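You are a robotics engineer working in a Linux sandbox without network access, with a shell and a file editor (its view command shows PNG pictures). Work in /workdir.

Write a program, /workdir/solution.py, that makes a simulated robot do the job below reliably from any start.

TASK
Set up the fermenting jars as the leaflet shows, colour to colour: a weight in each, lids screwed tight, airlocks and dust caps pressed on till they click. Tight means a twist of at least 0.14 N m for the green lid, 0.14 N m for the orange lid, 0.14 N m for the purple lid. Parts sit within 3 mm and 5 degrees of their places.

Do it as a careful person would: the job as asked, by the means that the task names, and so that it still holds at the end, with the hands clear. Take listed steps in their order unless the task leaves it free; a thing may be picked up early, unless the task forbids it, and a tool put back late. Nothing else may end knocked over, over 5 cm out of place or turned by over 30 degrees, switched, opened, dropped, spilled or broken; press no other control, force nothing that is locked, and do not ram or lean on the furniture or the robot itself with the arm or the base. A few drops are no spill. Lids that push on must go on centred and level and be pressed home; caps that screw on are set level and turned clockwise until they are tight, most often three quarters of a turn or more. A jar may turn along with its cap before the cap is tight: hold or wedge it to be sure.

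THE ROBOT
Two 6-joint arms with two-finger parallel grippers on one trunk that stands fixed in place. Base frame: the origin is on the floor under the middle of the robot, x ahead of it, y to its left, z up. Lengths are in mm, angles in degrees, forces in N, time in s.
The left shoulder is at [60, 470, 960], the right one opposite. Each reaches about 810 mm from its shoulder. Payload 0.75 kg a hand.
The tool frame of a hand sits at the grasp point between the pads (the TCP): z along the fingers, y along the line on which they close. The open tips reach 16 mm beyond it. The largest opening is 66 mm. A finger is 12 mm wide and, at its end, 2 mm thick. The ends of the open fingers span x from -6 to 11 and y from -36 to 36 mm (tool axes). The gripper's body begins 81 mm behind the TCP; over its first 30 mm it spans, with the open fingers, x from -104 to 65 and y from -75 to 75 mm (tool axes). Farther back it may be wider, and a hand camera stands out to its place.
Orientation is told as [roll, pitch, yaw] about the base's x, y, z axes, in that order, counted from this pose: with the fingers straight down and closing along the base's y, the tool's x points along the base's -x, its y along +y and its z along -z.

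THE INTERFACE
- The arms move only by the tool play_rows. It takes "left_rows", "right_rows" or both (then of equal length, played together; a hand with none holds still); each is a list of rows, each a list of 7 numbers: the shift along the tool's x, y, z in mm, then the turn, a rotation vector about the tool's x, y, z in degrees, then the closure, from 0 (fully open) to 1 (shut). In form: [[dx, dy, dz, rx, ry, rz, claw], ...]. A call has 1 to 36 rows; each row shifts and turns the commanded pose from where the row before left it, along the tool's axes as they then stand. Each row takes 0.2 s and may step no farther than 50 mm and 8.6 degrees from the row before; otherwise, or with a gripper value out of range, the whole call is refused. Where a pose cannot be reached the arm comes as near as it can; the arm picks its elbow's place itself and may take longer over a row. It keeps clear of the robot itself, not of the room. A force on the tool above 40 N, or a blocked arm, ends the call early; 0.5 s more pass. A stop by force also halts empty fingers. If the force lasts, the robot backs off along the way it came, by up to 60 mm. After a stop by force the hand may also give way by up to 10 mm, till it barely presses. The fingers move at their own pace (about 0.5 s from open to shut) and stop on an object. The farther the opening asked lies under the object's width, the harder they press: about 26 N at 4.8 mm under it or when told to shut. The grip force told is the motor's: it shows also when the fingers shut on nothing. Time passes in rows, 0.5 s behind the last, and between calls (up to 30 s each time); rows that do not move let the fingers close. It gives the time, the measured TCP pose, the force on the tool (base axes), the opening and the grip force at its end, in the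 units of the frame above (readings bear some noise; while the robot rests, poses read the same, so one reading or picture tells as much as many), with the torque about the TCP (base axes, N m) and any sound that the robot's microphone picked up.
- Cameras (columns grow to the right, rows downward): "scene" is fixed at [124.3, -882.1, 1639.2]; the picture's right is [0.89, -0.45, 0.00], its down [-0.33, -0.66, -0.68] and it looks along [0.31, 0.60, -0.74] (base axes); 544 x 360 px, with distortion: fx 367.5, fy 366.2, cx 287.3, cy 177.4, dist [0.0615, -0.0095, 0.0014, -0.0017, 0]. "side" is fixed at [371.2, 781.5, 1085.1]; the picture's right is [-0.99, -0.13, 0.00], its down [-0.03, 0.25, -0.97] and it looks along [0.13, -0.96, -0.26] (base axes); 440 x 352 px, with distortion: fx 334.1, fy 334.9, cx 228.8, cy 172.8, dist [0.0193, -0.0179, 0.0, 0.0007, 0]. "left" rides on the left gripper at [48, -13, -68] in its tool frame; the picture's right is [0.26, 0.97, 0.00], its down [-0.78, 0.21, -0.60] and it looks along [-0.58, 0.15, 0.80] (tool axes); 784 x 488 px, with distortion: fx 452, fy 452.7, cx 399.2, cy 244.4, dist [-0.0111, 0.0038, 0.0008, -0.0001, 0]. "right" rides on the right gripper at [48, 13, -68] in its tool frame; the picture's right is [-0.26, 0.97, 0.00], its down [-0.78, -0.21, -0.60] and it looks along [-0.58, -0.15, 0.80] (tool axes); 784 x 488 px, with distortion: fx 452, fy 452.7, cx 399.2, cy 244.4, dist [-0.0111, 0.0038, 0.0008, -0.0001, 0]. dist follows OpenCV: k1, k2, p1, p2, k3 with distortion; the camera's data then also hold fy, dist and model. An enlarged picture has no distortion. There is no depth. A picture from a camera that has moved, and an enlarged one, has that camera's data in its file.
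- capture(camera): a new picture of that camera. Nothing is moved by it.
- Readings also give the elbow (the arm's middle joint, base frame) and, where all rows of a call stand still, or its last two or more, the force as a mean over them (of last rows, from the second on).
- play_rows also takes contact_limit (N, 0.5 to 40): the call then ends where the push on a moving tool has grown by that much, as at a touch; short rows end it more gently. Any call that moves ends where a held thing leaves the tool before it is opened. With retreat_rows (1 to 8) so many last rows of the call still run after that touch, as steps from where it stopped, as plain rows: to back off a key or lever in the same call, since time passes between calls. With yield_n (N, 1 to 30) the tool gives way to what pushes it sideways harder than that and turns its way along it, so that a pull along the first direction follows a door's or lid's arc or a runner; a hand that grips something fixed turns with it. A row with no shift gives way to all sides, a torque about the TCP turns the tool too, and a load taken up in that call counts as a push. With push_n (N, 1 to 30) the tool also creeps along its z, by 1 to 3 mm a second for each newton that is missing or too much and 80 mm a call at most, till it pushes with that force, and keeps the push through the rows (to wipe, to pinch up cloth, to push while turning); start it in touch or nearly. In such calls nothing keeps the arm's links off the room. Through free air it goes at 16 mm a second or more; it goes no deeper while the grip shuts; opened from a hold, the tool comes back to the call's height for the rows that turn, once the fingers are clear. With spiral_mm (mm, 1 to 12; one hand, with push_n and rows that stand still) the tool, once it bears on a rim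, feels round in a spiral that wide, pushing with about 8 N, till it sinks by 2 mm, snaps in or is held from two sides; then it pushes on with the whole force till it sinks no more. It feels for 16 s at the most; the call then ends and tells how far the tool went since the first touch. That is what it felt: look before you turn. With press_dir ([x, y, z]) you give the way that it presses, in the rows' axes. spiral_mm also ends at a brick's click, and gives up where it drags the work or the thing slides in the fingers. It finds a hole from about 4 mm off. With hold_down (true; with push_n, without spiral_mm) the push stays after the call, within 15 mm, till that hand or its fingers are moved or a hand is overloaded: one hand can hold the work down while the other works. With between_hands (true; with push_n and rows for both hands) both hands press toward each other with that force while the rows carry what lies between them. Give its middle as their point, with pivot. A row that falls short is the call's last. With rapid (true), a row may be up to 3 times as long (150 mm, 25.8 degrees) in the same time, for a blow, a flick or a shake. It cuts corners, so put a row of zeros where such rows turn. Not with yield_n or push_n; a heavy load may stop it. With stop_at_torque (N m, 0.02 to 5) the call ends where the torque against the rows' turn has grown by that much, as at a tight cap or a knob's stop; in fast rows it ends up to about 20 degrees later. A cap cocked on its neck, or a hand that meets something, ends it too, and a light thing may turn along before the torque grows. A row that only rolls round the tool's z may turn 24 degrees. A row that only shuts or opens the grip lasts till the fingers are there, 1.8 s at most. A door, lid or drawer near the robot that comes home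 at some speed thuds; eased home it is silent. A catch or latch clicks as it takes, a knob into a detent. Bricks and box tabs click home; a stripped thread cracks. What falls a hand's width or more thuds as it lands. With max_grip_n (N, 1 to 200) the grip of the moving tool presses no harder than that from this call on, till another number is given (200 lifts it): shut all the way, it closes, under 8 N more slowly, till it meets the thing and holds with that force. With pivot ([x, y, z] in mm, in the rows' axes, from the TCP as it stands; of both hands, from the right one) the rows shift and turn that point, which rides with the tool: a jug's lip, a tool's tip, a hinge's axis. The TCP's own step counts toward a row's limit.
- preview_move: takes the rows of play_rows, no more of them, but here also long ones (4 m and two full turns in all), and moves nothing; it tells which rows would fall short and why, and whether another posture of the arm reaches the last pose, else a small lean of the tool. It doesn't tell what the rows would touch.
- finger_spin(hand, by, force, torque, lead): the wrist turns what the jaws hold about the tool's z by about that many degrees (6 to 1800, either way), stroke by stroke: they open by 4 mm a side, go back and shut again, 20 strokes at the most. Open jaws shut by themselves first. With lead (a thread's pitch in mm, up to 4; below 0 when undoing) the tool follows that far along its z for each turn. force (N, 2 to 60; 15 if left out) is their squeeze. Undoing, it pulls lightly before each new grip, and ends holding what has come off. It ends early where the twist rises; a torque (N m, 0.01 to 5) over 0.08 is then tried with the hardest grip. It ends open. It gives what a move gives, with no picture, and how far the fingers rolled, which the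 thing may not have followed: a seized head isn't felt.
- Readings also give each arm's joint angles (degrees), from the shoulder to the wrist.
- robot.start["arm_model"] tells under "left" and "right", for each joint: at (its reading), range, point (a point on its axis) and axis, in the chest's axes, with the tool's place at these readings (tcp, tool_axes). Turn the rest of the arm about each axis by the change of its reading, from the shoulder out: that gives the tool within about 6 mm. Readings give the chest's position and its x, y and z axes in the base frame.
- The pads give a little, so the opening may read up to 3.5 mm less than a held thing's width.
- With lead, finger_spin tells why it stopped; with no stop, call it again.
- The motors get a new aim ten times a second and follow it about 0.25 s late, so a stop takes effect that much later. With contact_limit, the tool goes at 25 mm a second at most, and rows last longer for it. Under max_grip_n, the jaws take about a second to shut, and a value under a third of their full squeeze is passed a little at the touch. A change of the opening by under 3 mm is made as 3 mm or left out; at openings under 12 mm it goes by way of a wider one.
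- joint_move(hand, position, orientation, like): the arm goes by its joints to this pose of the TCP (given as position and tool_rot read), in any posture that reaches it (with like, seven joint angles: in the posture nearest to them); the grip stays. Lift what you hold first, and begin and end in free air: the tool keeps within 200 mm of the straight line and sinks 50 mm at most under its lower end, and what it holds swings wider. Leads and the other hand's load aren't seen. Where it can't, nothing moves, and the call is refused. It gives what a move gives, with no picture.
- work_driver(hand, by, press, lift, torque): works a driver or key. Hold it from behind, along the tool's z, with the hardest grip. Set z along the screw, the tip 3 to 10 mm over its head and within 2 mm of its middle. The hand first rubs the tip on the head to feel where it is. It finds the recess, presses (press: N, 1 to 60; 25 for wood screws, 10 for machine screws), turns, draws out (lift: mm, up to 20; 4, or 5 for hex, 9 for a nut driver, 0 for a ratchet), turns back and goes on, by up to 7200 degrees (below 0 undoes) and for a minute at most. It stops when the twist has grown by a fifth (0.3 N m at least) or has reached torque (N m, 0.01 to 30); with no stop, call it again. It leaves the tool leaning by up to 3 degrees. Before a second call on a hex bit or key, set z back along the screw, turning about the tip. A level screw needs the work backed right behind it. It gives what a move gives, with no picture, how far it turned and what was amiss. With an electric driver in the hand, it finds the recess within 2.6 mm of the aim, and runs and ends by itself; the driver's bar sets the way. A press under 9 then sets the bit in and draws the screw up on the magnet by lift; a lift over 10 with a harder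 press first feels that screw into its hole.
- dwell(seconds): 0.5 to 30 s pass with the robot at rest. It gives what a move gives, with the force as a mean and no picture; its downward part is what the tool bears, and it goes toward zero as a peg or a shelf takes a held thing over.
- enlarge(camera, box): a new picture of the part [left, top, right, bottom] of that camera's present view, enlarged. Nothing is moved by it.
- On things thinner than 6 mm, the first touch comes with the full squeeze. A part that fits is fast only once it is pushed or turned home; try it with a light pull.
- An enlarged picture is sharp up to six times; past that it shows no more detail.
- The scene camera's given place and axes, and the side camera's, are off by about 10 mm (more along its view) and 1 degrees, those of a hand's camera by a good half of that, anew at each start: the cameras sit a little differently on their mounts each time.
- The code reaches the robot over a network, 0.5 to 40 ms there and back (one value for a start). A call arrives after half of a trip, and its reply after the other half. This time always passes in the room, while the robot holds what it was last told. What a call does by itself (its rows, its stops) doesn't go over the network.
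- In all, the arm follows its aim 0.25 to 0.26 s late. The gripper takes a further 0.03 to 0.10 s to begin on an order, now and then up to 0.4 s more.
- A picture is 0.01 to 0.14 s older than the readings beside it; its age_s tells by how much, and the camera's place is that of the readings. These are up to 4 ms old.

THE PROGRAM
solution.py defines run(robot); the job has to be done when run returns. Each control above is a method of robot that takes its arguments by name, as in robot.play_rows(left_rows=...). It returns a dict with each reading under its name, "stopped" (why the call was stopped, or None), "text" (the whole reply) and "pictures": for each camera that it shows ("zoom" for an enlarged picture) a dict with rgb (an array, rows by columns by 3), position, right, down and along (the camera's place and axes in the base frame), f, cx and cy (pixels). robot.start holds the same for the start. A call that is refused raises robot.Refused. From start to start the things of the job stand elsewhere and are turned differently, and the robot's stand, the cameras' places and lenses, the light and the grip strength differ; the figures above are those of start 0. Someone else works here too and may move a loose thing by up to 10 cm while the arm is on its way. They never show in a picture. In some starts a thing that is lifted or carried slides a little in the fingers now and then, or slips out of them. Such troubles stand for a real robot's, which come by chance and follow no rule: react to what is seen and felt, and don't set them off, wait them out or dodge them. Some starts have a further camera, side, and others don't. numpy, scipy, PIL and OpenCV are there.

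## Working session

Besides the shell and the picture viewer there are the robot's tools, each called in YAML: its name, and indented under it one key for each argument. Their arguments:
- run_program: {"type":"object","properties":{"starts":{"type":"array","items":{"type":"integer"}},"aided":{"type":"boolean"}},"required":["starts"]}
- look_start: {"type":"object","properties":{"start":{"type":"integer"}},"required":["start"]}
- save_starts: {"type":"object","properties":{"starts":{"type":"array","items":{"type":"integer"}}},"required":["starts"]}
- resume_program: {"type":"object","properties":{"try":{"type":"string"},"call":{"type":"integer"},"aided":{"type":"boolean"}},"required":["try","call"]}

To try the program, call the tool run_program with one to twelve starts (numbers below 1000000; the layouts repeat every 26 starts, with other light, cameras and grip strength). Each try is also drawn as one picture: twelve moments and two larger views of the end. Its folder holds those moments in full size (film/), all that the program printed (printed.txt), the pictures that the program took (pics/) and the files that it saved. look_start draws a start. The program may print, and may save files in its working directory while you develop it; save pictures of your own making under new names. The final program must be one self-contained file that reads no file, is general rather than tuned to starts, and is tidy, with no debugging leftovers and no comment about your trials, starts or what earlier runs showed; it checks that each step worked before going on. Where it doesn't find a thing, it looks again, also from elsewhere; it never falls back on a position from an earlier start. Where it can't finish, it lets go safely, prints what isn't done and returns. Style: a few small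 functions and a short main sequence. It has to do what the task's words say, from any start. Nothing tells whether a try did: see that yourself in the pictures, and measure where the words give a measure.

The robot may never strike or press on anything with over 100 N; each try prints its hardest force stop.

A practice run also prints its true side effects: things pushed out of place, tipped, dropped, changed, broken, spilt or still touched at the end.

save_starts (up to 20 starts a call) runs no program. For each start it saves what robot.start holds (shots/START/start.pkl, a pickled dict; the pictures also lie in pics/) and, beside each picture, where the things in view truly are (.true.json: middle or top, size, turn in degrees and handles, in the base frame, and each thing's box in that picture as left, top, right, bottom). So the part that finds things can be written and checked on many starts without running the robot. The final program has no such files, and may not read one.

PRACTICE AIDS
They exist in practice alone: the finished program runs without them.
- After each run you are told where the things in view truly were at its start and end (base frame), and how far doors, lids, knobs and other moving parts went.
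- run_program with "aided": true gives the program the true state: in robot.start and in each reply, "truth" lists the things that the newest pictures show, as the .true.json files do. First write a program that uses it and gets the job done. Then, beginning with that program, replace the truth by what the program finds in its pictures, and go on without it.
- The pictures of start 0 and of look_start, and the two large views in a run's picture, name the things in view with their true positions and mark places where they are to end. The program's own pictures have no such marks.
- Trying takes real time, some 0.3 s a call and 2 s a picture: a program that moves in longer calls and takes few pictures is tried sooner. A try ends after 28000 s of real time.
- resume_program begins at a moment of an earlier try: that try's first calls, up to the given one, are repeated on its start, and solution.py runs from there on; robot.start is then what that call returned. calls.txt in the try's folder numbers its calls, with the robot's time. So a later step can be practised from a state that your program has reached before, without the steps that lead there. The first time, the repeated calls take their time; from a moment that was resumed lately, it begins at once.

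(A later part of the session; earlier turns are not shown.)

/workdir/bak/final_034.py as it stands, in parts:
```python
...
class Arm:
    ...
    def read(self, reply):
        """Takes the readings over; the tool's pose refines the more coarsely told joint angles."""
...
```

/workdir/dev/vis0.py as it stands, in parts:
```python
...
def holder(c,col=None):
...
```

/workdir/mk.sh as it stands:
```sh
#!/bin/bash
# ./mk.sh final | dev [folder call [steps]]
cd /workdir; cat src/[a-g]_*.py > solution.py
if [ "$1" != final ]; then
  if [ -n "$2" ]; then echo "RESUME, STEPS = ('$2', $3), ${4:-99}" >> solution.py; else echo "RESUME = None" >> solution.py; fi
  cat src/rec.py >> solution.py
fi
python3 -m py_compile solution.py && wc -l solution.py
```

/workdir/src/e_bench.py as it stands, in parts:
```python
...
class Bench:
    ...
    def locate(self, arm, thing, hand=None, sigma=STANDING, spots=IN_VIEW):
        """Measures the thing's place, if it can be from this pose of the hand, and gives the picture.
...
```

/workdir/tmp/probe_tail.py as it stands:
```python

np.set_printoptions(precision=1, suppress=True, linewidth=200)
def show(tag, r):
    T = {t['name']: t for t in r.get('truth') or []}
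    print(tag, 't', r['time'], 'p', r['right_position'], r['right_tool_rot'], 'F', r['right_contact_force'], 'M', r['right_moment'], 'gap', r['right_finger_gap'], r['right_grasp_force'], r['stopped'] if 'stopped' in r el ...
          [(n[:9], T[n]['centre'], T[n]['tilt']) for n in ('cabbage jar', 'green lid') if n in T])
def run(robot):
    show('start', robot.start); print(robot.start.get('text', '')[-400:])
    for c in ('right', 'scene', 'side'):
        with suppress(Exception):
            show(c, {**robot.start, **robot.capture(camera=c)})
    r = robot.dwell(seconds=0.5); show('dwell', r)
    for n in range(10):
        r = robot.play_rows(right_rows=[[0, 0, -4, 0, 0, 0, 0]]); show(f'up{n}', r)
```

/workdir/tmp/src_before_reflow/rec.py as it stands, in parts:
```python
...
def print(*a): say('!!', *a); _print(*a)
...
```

resume_program:
  try: "034_start195"
  call: 347
  aided: true

```text
start 195: the program ran to its end; ended at 628 s after 14 calls; force stops 0; side effects: fj lid cabbage is still touched; picture: runs/035_start195/film.png
truly, at the start (base frame, mm): jar holder middle [625.0, -124.0, 755.0], turned -99.0 degrees; cabbage jar middle [674.0, 231.0, 795.0], turned -97.0 degrees; pickle weight middle [472.0, -70.0, 753.0], turned -90.0 degrees; carrot jar middle [566.0, 188.0, 795.0], turned -116.0 degrees; pickle weight middle [497.0, -164.0, 753.0], turned -104.0 degrees; beetroot jar middle [585.0, 99.0, 795.0], turned -94.0 degrees; pickle weight middle [419.0, -240.0, 753.0], turned -96.0 degrees; green lid middle [506.0, -497.0, 754.0], turned -66.0 degrees; green airlock middle [684.0, -410.0, 782.0], turned -67.0 degrees; green dust cap middle [357.0, 114.0, 749.0], turned -75.0 degrees; orange lid middle [561.0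, -397.0, 754.0], turned -97.0 degrees; orange airlock middle [709.0, -470.0, 782.0], turned -67.0 degrees; orange dust cap middle [394.0, 11.0, 749.0], turned -109.0 degrees; purple lid middle [339.0, -253.0, 754.0], turned -72.0 degrees; purple airlock middle [659.0, -350.0, 782.0], turned -67.0 degrees; purple dust cap middle [445.0, 102.0, 749.0], turned -80.0 degrees
truly, at the end (base frame, mm): jar holder middle [365.0, -75.0, 755.0], turned -90.0 degrees; cabbage jar middle [365.0, 20.0, 818.0], turned -166.0 degrees; pickle weight middle [364.0, -168.0, 841.0], turned -90.0 degrees; carrot jar middle [365.0, -75.0, 801.0], turned -138.0 degrees; pickle weight middle [364.0, -74.0, 841.0], turned -88.0 degrees; beetroot jar middle [364.0, -169.0, 801.0], turned 176.0 degrees; pickle weight middle [365.0, 35.0, 855.0], turned -40.0 degrees; green lid middle [365.0, 37.0, 871.0], turned 164.0 degrees; green airlock middle [684.0, -410.0, 782.0], turned -67.0 degrees; green dust cap middle [357.0, 114.0, 749.0], turned -75.0 degrees; orange lid middle [561.0, -397.0, 754.0], turned -97.0 degrees; orange airlock middle [709.0, -470.0, 782.0], turned -67.0 degrees; orange dust cap middle [475.0, 11.0, 749.0], turned -103.0 degrees; purple lid middle [338.0, -290.0, 754.0], turned -77.0 degrees; purple airlock middle [659.0, -350.0, 782.0], turned -67.0 degrees; purple dust cap middle [445.0, 102.0, 749.0], turned -80.0 degrees
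.01, 0.0] gap 65.8 0.0 None None [('cabbage j', [364.0, 18.0, 802.0], 2), ('green lid', [364.0, 16.0, 858.0], 2)]
side t 619.5 p [363.1, 21.0, 864.5] [1.0, 1.3, -0.6] F [-0.7, 0.9, -3.5] M [0.0, 0.01, 0.0] gap 65.8 0.0 None None [('cabbage j', [364.0, 18.0, 802.0], 2), ('green lid', [364.0, 16.0, 858.0], 2)]
dwell t 620.5 p [363.0, 21.0, 864.5] [1.0, 1.3, -0.6] F [0.5, 0.1, -3.7] M [0.04, 0.01, -0.03] gap 65.8 0.2 None None [('cabbage j', [364.0, 18.0, 802.0], 2), ('green lid', [364.0, 16.0, 858.0], 2)]
up0 t 621.3 p [362.2, 19.9, 864.6] [0.7, 1.5, -0.6] F [-4.5, -6.9, -5.4] M [0.2, -0.09, -0.05] gap 65.8 0.1 None None [('cabbage j', [364.0, 17.0, 803.0], 3), ('green lid', [363.0, 15.0, 859.0], 2)]
up1 t 622.0 p [362.1, 19.7, 868.6] [0.6, 1.6, -0.6] F [-6.0, -9.9, -5.3] M [0.19, -0.1, 0.0] gap 65.8 0.0 None None [('cabbage j', [364.0, 17.0, 807.0], 2), ('green lid', [363.0, 15.0, 863.0], 2)]
up2 t 622.7 p [362.1, 19.9, 871.9] [0.6, 1.6, -0.6] F [-7.9, -9.8, -7.3] M [0.22, -0.09, 0.03] gap 65.8 0.1 None None [('cabbage j', [364.0, 17.0, 810.0], 2), ('green lid', [363.0, 15.0, 866.0], 2)]
up3 t 623.4 p [361.9, 19.6, 873.6] [0.5, 1.6, -0.6] F [-0.4, 0.0, -6.2] M [0.22, -0.06, 0.03] gap 65.8 0.1 None None [('cabbage j', [364.0, 17.0, 812.0], 2), ('green lid', [363.0, 15.0, 868.0], 2)]
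up4 t 624.2 p [361.9, 19.6, 878.5] [0.4, 1.7, -0.5] F [-5.3, -8.4, -7.1] M [0.23, -0.05, -0.02] gap 65.8 0.0 None None [('cabbage j', [364.0, 17.0, 817.0], 2), ('green lid', [363.0, 15.0, 873.0], 2)]
up5 t 624.9 p [362.1, 20.1, 884.6] [0.5, 1.6, -0.5] F [-6.6, -9.0, -5.8] M [0.21, -0.06, 0.0] gap 65.8 0.1 None None [('cabbage j', [364.0, 17.0, 822.0], 2), ('green lid', [363.0, 15.0, 878.0], 2)]
up6 t 625.6 p [361.8, 19.6, 884.9] [0.3, 1.7, -0.5] F [-0.6, 0.0, -5.2] M [0.23, -0.08, 0.02] gap 65.8 0.1 None None [('cabbage j', [364.0, 16.0, 823.0], 2), ('green lid', [363.0, 15.0, 879.0], 2)]
up7 t 626.3 p [361.9, 19.2, 890.2] [0.3, 1.7, -0.5] F [-3.1, -2.6, -3.8] M [0.1, -0.05, 0.01] gap 66.0 0.1 None None [('cabbage j', [364.0, 12.0, 822.0], 10), ('green lid', [364.0, 21.0, 877.0], 10)]
up8 t 627.1 p [361.7, 19.8, 895.4] [0.5, 1.7, -0.4] F [-3.5, -5.4, -3.4] M [0.04, -0.03, -0.03] gap 66.0 0.1 None None [('cabbage j', [365.0, 20.0, 818.0], 18), ('green lid', [365.0, 37.0, 871.0], 18)]
up9 t 627.8 p [361.6, 19.2, 897.8] [0.3, 1.7, -0.4] F [-0.5, 1.1, -2.8] M [0.02, 0.01, -0.03] gap 66.0 0.0 None None [('cabbage j', [365.0, 20.0, 818.0], 18), ('green lid', [365.0, 37.0, 871.0], 18)]
```

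```bash
cd /workdir; cp bak/final_034.py solution.py; head -c 900 runs/035_start195/printed.txt; ls runs/035_start195/pics | grep png; python3 - <<'EOF'
import cv2,glob,numpy as np
f=sorted(glob.glob('/workdir/runs/035_start195/pics/*_right.png')); print(f)
ims=[cv2.imread(f[0]),cv2.imread('/workdir/runs/034_start195/pics/340_right.png')]
cv2.imwrite('/workdir/tmp/s.png',np.hstack(ims))
EOF
```

```text
start t 619.5 p [363.1, 21.0, 864.5] [1.0, 1.3, -0.6] F [-0.7, 0.9, -3.5] M [0.0, 0.01, 0.0] gap 65.8 0.0 None None [('cabbage j', [364.0, 18.0, 802.0], 2), ('green lid', [364.0, 16.0, 858.0], 2)]
orce: [-0.7, 0.9, -3.5]
right_mean force: [-0.41, 0.43, -2.6]
right_moment: [0.0, 0.01, 0.0]
right_finger_gap: 65.8
right_grasp_force: 0.0
right_joint angles: [57.7, 53.9, 0.0, 40.8, 1.7, 85.2, 58.2]
right_elbow: [207.9, -234.9, 1088.9]
right joints allow a turn about the tool's z of: [110.0, -230.0]
chest position: [-0.0, 0.1, 960.1]
chest axes: [[1.0, 0.0, 0.0], [0.0, 1.0, 0.0], [0.0, 0.0, 1.0]]
right t 619.5 p [363.1, 21.0, 864.5] [1.0, 1.3, -0.6] F [-0.7, 0.9, -3.5] M [0.0, 0.01, 0.0] gap 65.8 0.0 None None [('cabbage j', [364.0, 18.0, 802.0], 2), ('green lid', [364.0, 16.0, 858.0], 2)]
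scene t 619.5 p [363.1, 21.0, 864.5] [1.0, 1.3, -0.6] F [-0.7, 0.9, -3.5] M [0.0, 0.01, 0.0] gap 65.8 0.0391_right.png
392_scene.png
393_side.png
['/workdir/runs/035_start195/pics/391_right.png']
```

View /workdir/tmp/s.png

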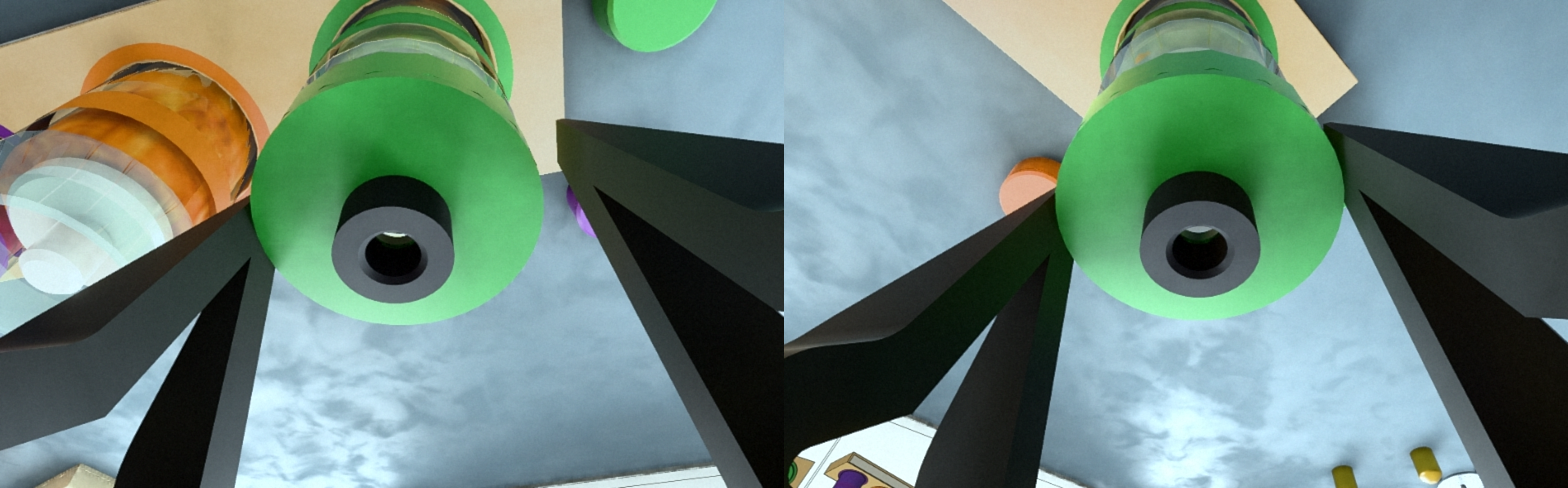

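```bash
cd /workdir
cat > tmp/probe_head.py <<'EOF'

def show(tag, r):
    T = {t['name']: t for t in r.get('truth') or []}; l = T.get('green lid'); h = T.get('jar holder')
    print(tag, r['right_position'], 'g', r['right_finger_gap'], r.get('stopped') or '', l and (l['centre'], l['tilt'], l['yaw']), h and h['centre'][:2]); return l['centre'][2] if l else 0
def run(robot):
    P = lambda rows, **k: robot.play_rows(right_rows=[list(map(float, r)) for r in rows], **k)
    for name, act in TRIALS:
        act(P, lambda r: show(' ' + name, r))
        z = show('TEST', P([[0, 0, -4, 0, 0, 0, 0]] * 3 + [[0] * 7]))
        if z < 860: print('FREE after', name); return
        P([[0, 0, 4, 0, 0, 0, 0]] * 3 + [[0] * 7])
Z = [0] * 7
def regrip(P, s): s(P([[0] * 6 + [1]] * 3)); s(P([Z] * 3))
def soft(P, s): s(P([[0] * 6 + [0.09]] * 3)); s(P([Z] * 3))
def roll(P, s): s(P([[0, 0, 0, 0, 0, -15, 0]] * 2 + [Z])); s(P([[0, 0, 0, 0, 0, 15, 0]] * 2 + [Z]))
def down(P, s): s(P([[0, 0, 3, 0, 0, 0, 0]] * 3 + [Z])); s(P([[0, 0, -3, 0, 0, 0, 0]] * 3 + [Z]))
def aside(P, s): s(P([[3, 0, 0, 0, 0, 0, 0]] * 3 + [Z])); s(P([[-3, 0, 0, 0, 0, 0, 0]] * 6 + [Z])); s(P([[3, 0, 0, 0, 0, 0, 0]] * 3 + [Z]))
def across(P, s): s(P([[0, 3, 0, 0, 0, 0, 0]] * 2 + [Z])); s(P([[0, -3, 0, 0, 0, 0, 0]] * 4 + [Z])); s(P([[0, 3, 0, 0, 0, 0, 0]] * 2 + [Z]))
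def nothing(P, s): pass
EOF
cat > tools/probe.sh <<'EOF'
cd /workdir; (cat src/a_geometry.py tmp/probe_head.py; echo "TRIALS = [(f.__name__, f) for f in ($1,)]") > solution.py; python3 -m py_compile solution.py
EOF
bash tools/probe.sh "nothing, soft, roll, regrip, aside, across, down"
```

```text
(no output)
```

resume_program:
  try: "034_start195"
  call: 347
  aided: true

```text
start 195: the program ran to its end; ended at 631 s after 9 calls; force stops 0; side effects: none; picture: runs/036_start195/film.png
truly, at the start (base frame, mm): jar holder middle [625.0, -124.0, 755.0], turned -99.0 degrees; cabbage jar middle [674.0, 231.0, 795.0], turned -97.0 degrees; pickle weight middle [472.0, -70.0, 753.0], turned -90.0 degrees; carrot jar middle [566.0, 188.0, 795.0], turned -116.0 degrees; pickle weight middle [497.0, -164.0, 753.0], turned -104.0 degrees; beetroot jar middle [585.0, 99.0, 795.0], turned -94.0 degrees; pickle weight middle [419.0, -240.0, 753.0], turned -96.0 degrees; green lid middle [506.0, -497.0, 754.0], turned -66.0 degrees; green airlock middle [684.0, -410.0, 782.0], turned -67.0 degrees; green dust cap middle [357.0, 114.0, 749.0], turned -75.0 degrees; orange lid middle [561.0, -397.0, 754.0], turned -97.0 degrees; orange airlock middle [709.0, -470.0, 782.0], turned -67.0 degrees; orange dust cap middle [394.0, 11.0, 749.0], turned -109.0 degrees; purple lid middle [339.0, -253.0, 754.0], turned -72.0 degrees; purple airlock middle [659.0, -350.0, 782.0], turned -67.0 degrees; purple dust cap middle [445.0, 102.0, 749.0], turned -80.0 degrees
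truly, at the end (base frame, mm): jar holder middle [365.0, -75.0, 755.0], turned -90.0 degrees; cabbage jar middle [366.0, 19.0, 801.0], turned -165.0 degrees; pickle weight middle [364.0, -168.0, 841.0], turned -90.0 degrees; carrot jar middle [365.0, -75.0, 801.0], turned -138.0 degrees; pickle weight middle [364.0, -74.0, 841.0], turned -88.0 degrees; beetroot jar middle [364.0, -169.0, 801.0], turned 176.0 degrees; pickle weight middle [365.0, 19.0, 841.0], turned -41.0 degrees; green lid middle [366.0, 19.0, 857.0], turned 163.0 degrees; green airlock middle [684.0, -410.0, 782.0], turned -67.0 degrees; green dust cap middle [357.0, 114.0, 749.0], turned -75.0 degrees; orange lid middle [561.0, -397.0, 754.0], turned -97.0 degrees; orange airlock middle [709.0, -470.0, 782.0], turned -67.0 degrees; orange dust cap middle [475.0, 11.0, 749.0], turned -103.0 degrees; purple lid middle [338.0, -290.0, 754.0], turned -77.0 degrees; purple airlock middle [659.0, -350.0, 782.0], turned -67.0 degrees; purple dust cap middle [445.0, 102.0, 749.0], turned -80.0 degrees
TEST [361.8, 19.3, 870.1] g 65.8  ([363.0, 14.0, 865.0], 3, 165.0) [365.0, -75.0]
 soft [364.0, 22.9, 866.7] g 59.8  ([365.0, 22.0, 858.0], 2, 164.0) [365.0, -75.0]
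 soft [363.7, 22.9, 865.9] g 65.5  ([365.0, 19.0, 858.0], 0, 164.0) [365.0, -75.0]
TEST [361.9, 20.4, 871.0] g 65.5  ([364.0, 16.0, 865.0], 2, 164.0) [365.0, -75.0]
 roll [362.4, 20.8, 862.6] g 65.8  ([366.0, 19.0, 857.0], 0, 163.0) [365.0, -75.0]
 roll [361.7, 19.9, 862.8] g 65.8  ([366.0, 19.0, 857.0], 0, 163.0) [365.0, -75.0]
TEST [360.8, 17.9, 866.6] g 65.8  ([366.0, 19.0, 857.0], 0, 163.0) [365.0, -75.0]
FREE after roll
```

```bash
cd /workdir; cat >> tmp/probe_head.py <<'EOF'
def ccw(P, s):
    for n in range(8): s(P([[0, 0, 0, 0, 0, -4, 0], Z]))
def cw(P, s):
    for n in range(8): s(P([[0, 0, 0, 0, 0, 4, 0], Z]))
EOF
bash tools/probe.sh "ccw"
```

```text
(no output)
```

resume_program:
  try: "034_start195"
  call: 347
  aided: true

```text
start 195: the program ran to its end; ended at 628 s after 9 calls; force stops 0; side effects: none; picture: runs/037_start195/film.png
truly, at the start (base frame, mm): jar holder middle [625.0, -124.0, 755.0], turned -99.0 degrees; cabbage jar middle [674.0, 231.0, 795.0], turned -97.0 degrees; pickle weight middle [472.0, -70.0, 753.0], turned -90.0 degrees; carrot jar middle [566.0, 188.0, 795.0], turned -116.0 degrees; pickle weight middle [497.0, -164.0, 753.0], turned -104.0 degrees; beetroot jar middle [585.0, 99.0, 795.0], turned -94.0 degrees; pickle weight middle [419.0, -240.0, 753.0], turned -96.0 degrees; green lid middle [506.0, -497.0, 754.0], turned -66.0 degrees; green airlock middle [684.0, -410.0, 782.0], turned -67.0 degrees; green dust cap middle [357.0, 114.0, 749.0], turned -75.0 degrees; orange lid middle [561.0, -397.0, 754.0], turned -97.0 degrees; orange airlock middle [709.0, -470.0, 782.0], turned -67.0 degrees; orange dust cap middle [394.0, 11.0, 749.0], turned -109.0 degrees; purple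 lid middle [339.0, -253.0, 754.0], turned -72.0 degrees; purple airlock middle [659.0, -350.0, 782.0], turned -67.0 degrees; purple dust cap middle [445.0, 102.0, 749.0], turned -80.0 degrees
truly, at the end (base frame, mm): jar holder middle [365.0, -75.0, 755.0], turned -90.0 degrees; cabbage jar middle [366.0, 19.0, 801.0], turned -166.0 degrees; pickle weight middle [364.0, -168.0, 841.0], turned -90.0 degrees; carrot jar middle [365.0, -75.0, 801.0], turned -138.0 degrees; pickle weight middle [364.0, -74.0, 841.0], turned -88.0 degrees; beetroot jar middle [364.0, -169.0, 801.0], turned 176.0 degrees; pickle weight middle [364.0, 19.0, 841.0], turned -42.0 degrees; green lid middle [366.0, 19.0, 857.0], turned 162.0 degrees; green airlock middle [684.0, -410.0, 782.0], turned -67.0 degrees; green dust cap middle [357.0, 114.0, 749.0], turned -75.0 degrees; orange lid middle [561.0, -397.0, 754.0], turned -97.0 degrees; orange airlock middle [709.0, -470.0, 782.0], turned -67.0 degrees; orange dust cap middle [475.0, 11.0, 749.0], turned -103.0 degrees; purple lid middle [338.0, -290.0, 754.0], turned -77.0 degrees; purple airlock middle [659.0, -350.0, 782.0], turned -67.0 degrees; purple dust cap middle [445.0, 102.0, 749.0], turned -80.0 degrees
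 ccw [362.9, 21.7, 864.4] g 65.8  ([367.0, 17.0, 858.0], 1, 162.0) [365.0, -75.0]
 ccw [362.8, 21.8, 864.4] g 66.0  ([366.0, 19.0, 857.0], 0, 162.0) [365.0, -75.0]
 ccw [362.4, 20.9, 865.2] g 66.0  ([366.0, 19.0, 857.0], 0, 162.0) [365.0, -75.0]
 ccw [362.4, 20.8, 865.9] g 66.0  ([366.0, 19.0, 857.0], 0, 162.0) [365.0, -75.0]
 ccw [362.3, 20.5, 866.0] g 66.0  ([366.0, 19.0, 857.0], 0, 162.0) [365.0, -75.0]
 ccw [362.8, 21.2, 869.7] g 66.0  ([366.0, 19.0, 857.0], 0, 162.0) [365.0, -75.0]
 ccw [362.9, 21.5, 865.3] g 66.0  ([366.0, 19.0, 857.0], 0, 162.0) [365.0, -75.0]
 ccw [363.0, 21.5, 865.4] g 66.0  ([366.0, 19.0, 857.0], 0, 162.0) [365.0, -75.0]
TEST [361.0, 18.1, 867.1] g 66.0  ([366.0, 19.0, 857.0], 0, 162.0) [365.0, -75.0]
FREE after ccw
```

```bash
cd /workdir; bash tools/probe.sh "cw"
```

```text
(no output)
```

resume_program:
  try: "034_start195"
  call: 347
  aided: true

```text
start 195: the program ran to its end; ended at 628 s after 9 calls; force stops 0; side effects: none; picture: runs/038_start195/film.png
truly, at the start (base frame, mm): jar holder middle [625.0, -124.0, 755.0], turned -99.0 degrees; cabbage jar middle [674.0, 231.0, 795.0], turned -97.0 degrees; pickle weight middle [472.0, -70.0, 753.0], turned -90.0 degrees; carrot jar middle [566.0, 188.0, 795.0], turned -116.0 degrees; pickle weight middle [497.0, -164.0, 753.0], turned -104.0 degrees; beetroot jar middle [585.0, 99.0, 795.0], turned -94.0 degrees; pickle weight middle [419.0, -240.0, 753.0], turned -96.0 degrees; green lid middle [506.0, -497.0, 754.0], turned -66.0 degrees; green airlock middle [684.0, -410.0, 782.0], turned -67.0 degrees; green dust cap middle [357.0, 114.0, 749.0], turned -75.0 degrees; orange lid middle [561.0, -397.0, 754.0], turned -97.0 degrees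; orange airlock middle [709.0, -470.0, 782.0], turned -67.0 degrees; orange dust cap middle [394.0, 11.0, 749.0], turned -109.0 degrees; purple lid middle [339.0, -253.0, 754.0], turned -72.0 degrees; purple airlock middle [659.0, -350.0, 782.0], turned -67.0 degrees; purple dust cap middle [445.0, 102.0, 749.0], turned -80.0 degrees
truly, at the end (base frame, mm): jar holder middle [365.0, -75.0, 755.0], turned -90.0 degrees; cabbage jar middle [365.0, 19.0, 801.0], turned -164.0 degrees; pickle weight middle [364.0, -168.0, 841.0], turned -90.0 degrees; carrot jar middle [365.0, -75.0, 801.0], turned -138.0 degrees; pickle weight middle [364.0, -74.0, 841.0], turned -88.0 degrees; beetroot jar middle [364.0, -169.0, 801.0], turned 176.0 degrees; pickle weight middle [364.0, 19.0, 841.0], turned -41.0 degrees; green lid middle [365.0, 19.0, 857.0], turned 164.0 degrees; green airlock middle [684.0, -410.0, 782.0], turned -67.0 degrees; green dust cap middle [357.0, 114.0, 749.0], turned -75.0 degrees; orange lid middle [561.0, -397.0, 754.0], turned -97.0 degrees; orange airlock middle [709.0, -470.0, 782.0], turned -67.0 degrees; orange dust cap middle [475.0, 11.0, 749.0], turned -103.0 degrees; purple lid middle [338.0, -290.0, 754.0], turned -77.0 degrees; purple airlock middle [659.0, -350.0, 782.0], turned -67.0 degrees; purple dust cap middle [445.0, 102.0, 749.0], turned -80.0 degrees
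 cw [362.7, 19.8, 865.3] g 66.0  ([365.0, 19.0, 857.0], 0, 164.0) [365.0, -75.0]
 cw [363.2, 19.9, 866.0] g 66.0  ([365.0, 19.0, 857.0], 0, 164.0) [365.0, -75.0]
 cw [362.8, 20.6, 867.0] g 66.0  ([365.0, 19.0, 857.0], 0, 164.0) [365.0, -75.0]
 cw [363.9, 21.9, 867.1] g 66.0  ([365.0, 19.0, 857.0], 0, 164.0) [365.0, -75.0]
 cw [363.6, 21.8, 867.0] g 66.0  ([365.0, 19.0, 857.0], 0, 164.0) [365.0, -75.0]
 cw [363.6, 20.7, 866.8] g 66.0  ([365.0, 19.0, 857.0], 0, 164.0) [365.0, -75.0]
 cw [362.9, 21.5, 864.4] g 66.0  ([365.0, 19.0, 857.0], 0, 164.0) [365.0, -75.0]
 cw [362.8, 20.3, 865.7] g 66.0  ([365.0, 19.0, 857.0], 0, 164.0) [365.0, -75.0]
TEST [361.5, 18.0, 868.7] g 66.0  ([365.0, 19.0, 857.0], 0, 164.0) [365.0, -75.0]
FREE after cw
```

```bash
cd /workdir; cp bak/final_034.py solution.py; python3 - <<'EOF'
import re,glob,collections
C=collections.Counter(); tot=collections.Counter()
for run in sorted(glob.glob('/workdir/runs/02[5-8]_*')+glob.glob('/workdir/runs/03[12]_*')):
    for b in re.split(r'\n== ',open(run+'/log.txt').read()):
        if not b.startswith('fit_one'): continue
        step=b.split()[1]; S=re.findall(r'#(\d+) SEE (.*?) q(\S+) at\[([^]]*)\](.*)',b); i=0
        while i<len(S):
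            n,name,q,at,rest=S[i]; at=[float(x) for x in at.split()]; kind=name.split()[0] if name.startswith('weight') else name.split()[-1]
            seated=at[2]>800 or (kind=='jar' and at[2]>743.5)
            j=i
            while j<len(S) and S[j][1]==name and 'NOT SEEN' in S[j][4]: j+=1
            if seated:
                tot[kind]+=1
                if j>i:
                    ok=j<len(S) and S[j][1]==name; C[kind,j-i,ok]+=1
                    if not ok: print(run[-12:],step,name,n,[s[2] for s in S[i:j]],'then',S[j][1:3] if j<len(S) else None)
            i=max(j,i+1)
print(tot); print(sorted(C.items()))
EOF
```

```text
027_start133 weight green jar 245 ['0.15', '0.18', '0.21'] then ('holder', '0.20')
027_start134 weight orange jar 335 ['0.06', '0.09', '0.04'] then ('holder', '0.04')
027_start134 weight orange jar 375 ['0.67', '0.25', '0.22'] then ('holder', '0.96')
028_start144 weight green jar 222 ['0.06', '0.15', '0.12'] then ('holder', '0.30')
028_start146 lid purple jar 452 ['0.11', '0.04', '0.05'] then ('holder', '0.00')
028_start146 lid orange jar 493 ['0.33', '0.25', '0.17'] then ('holder', '0.69')
028_start148 dust orange airlock 647 ['0.00', '0.00', '0.05'] then ('holder', '0.20')
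Counter({'jar': 761, 'weight': 459, 'lid': 402, 'airlock': 193})
[(('airlock', 3, False), 1), (('jar', 1, True), 6), (('jar', 3, False), 6)]
```

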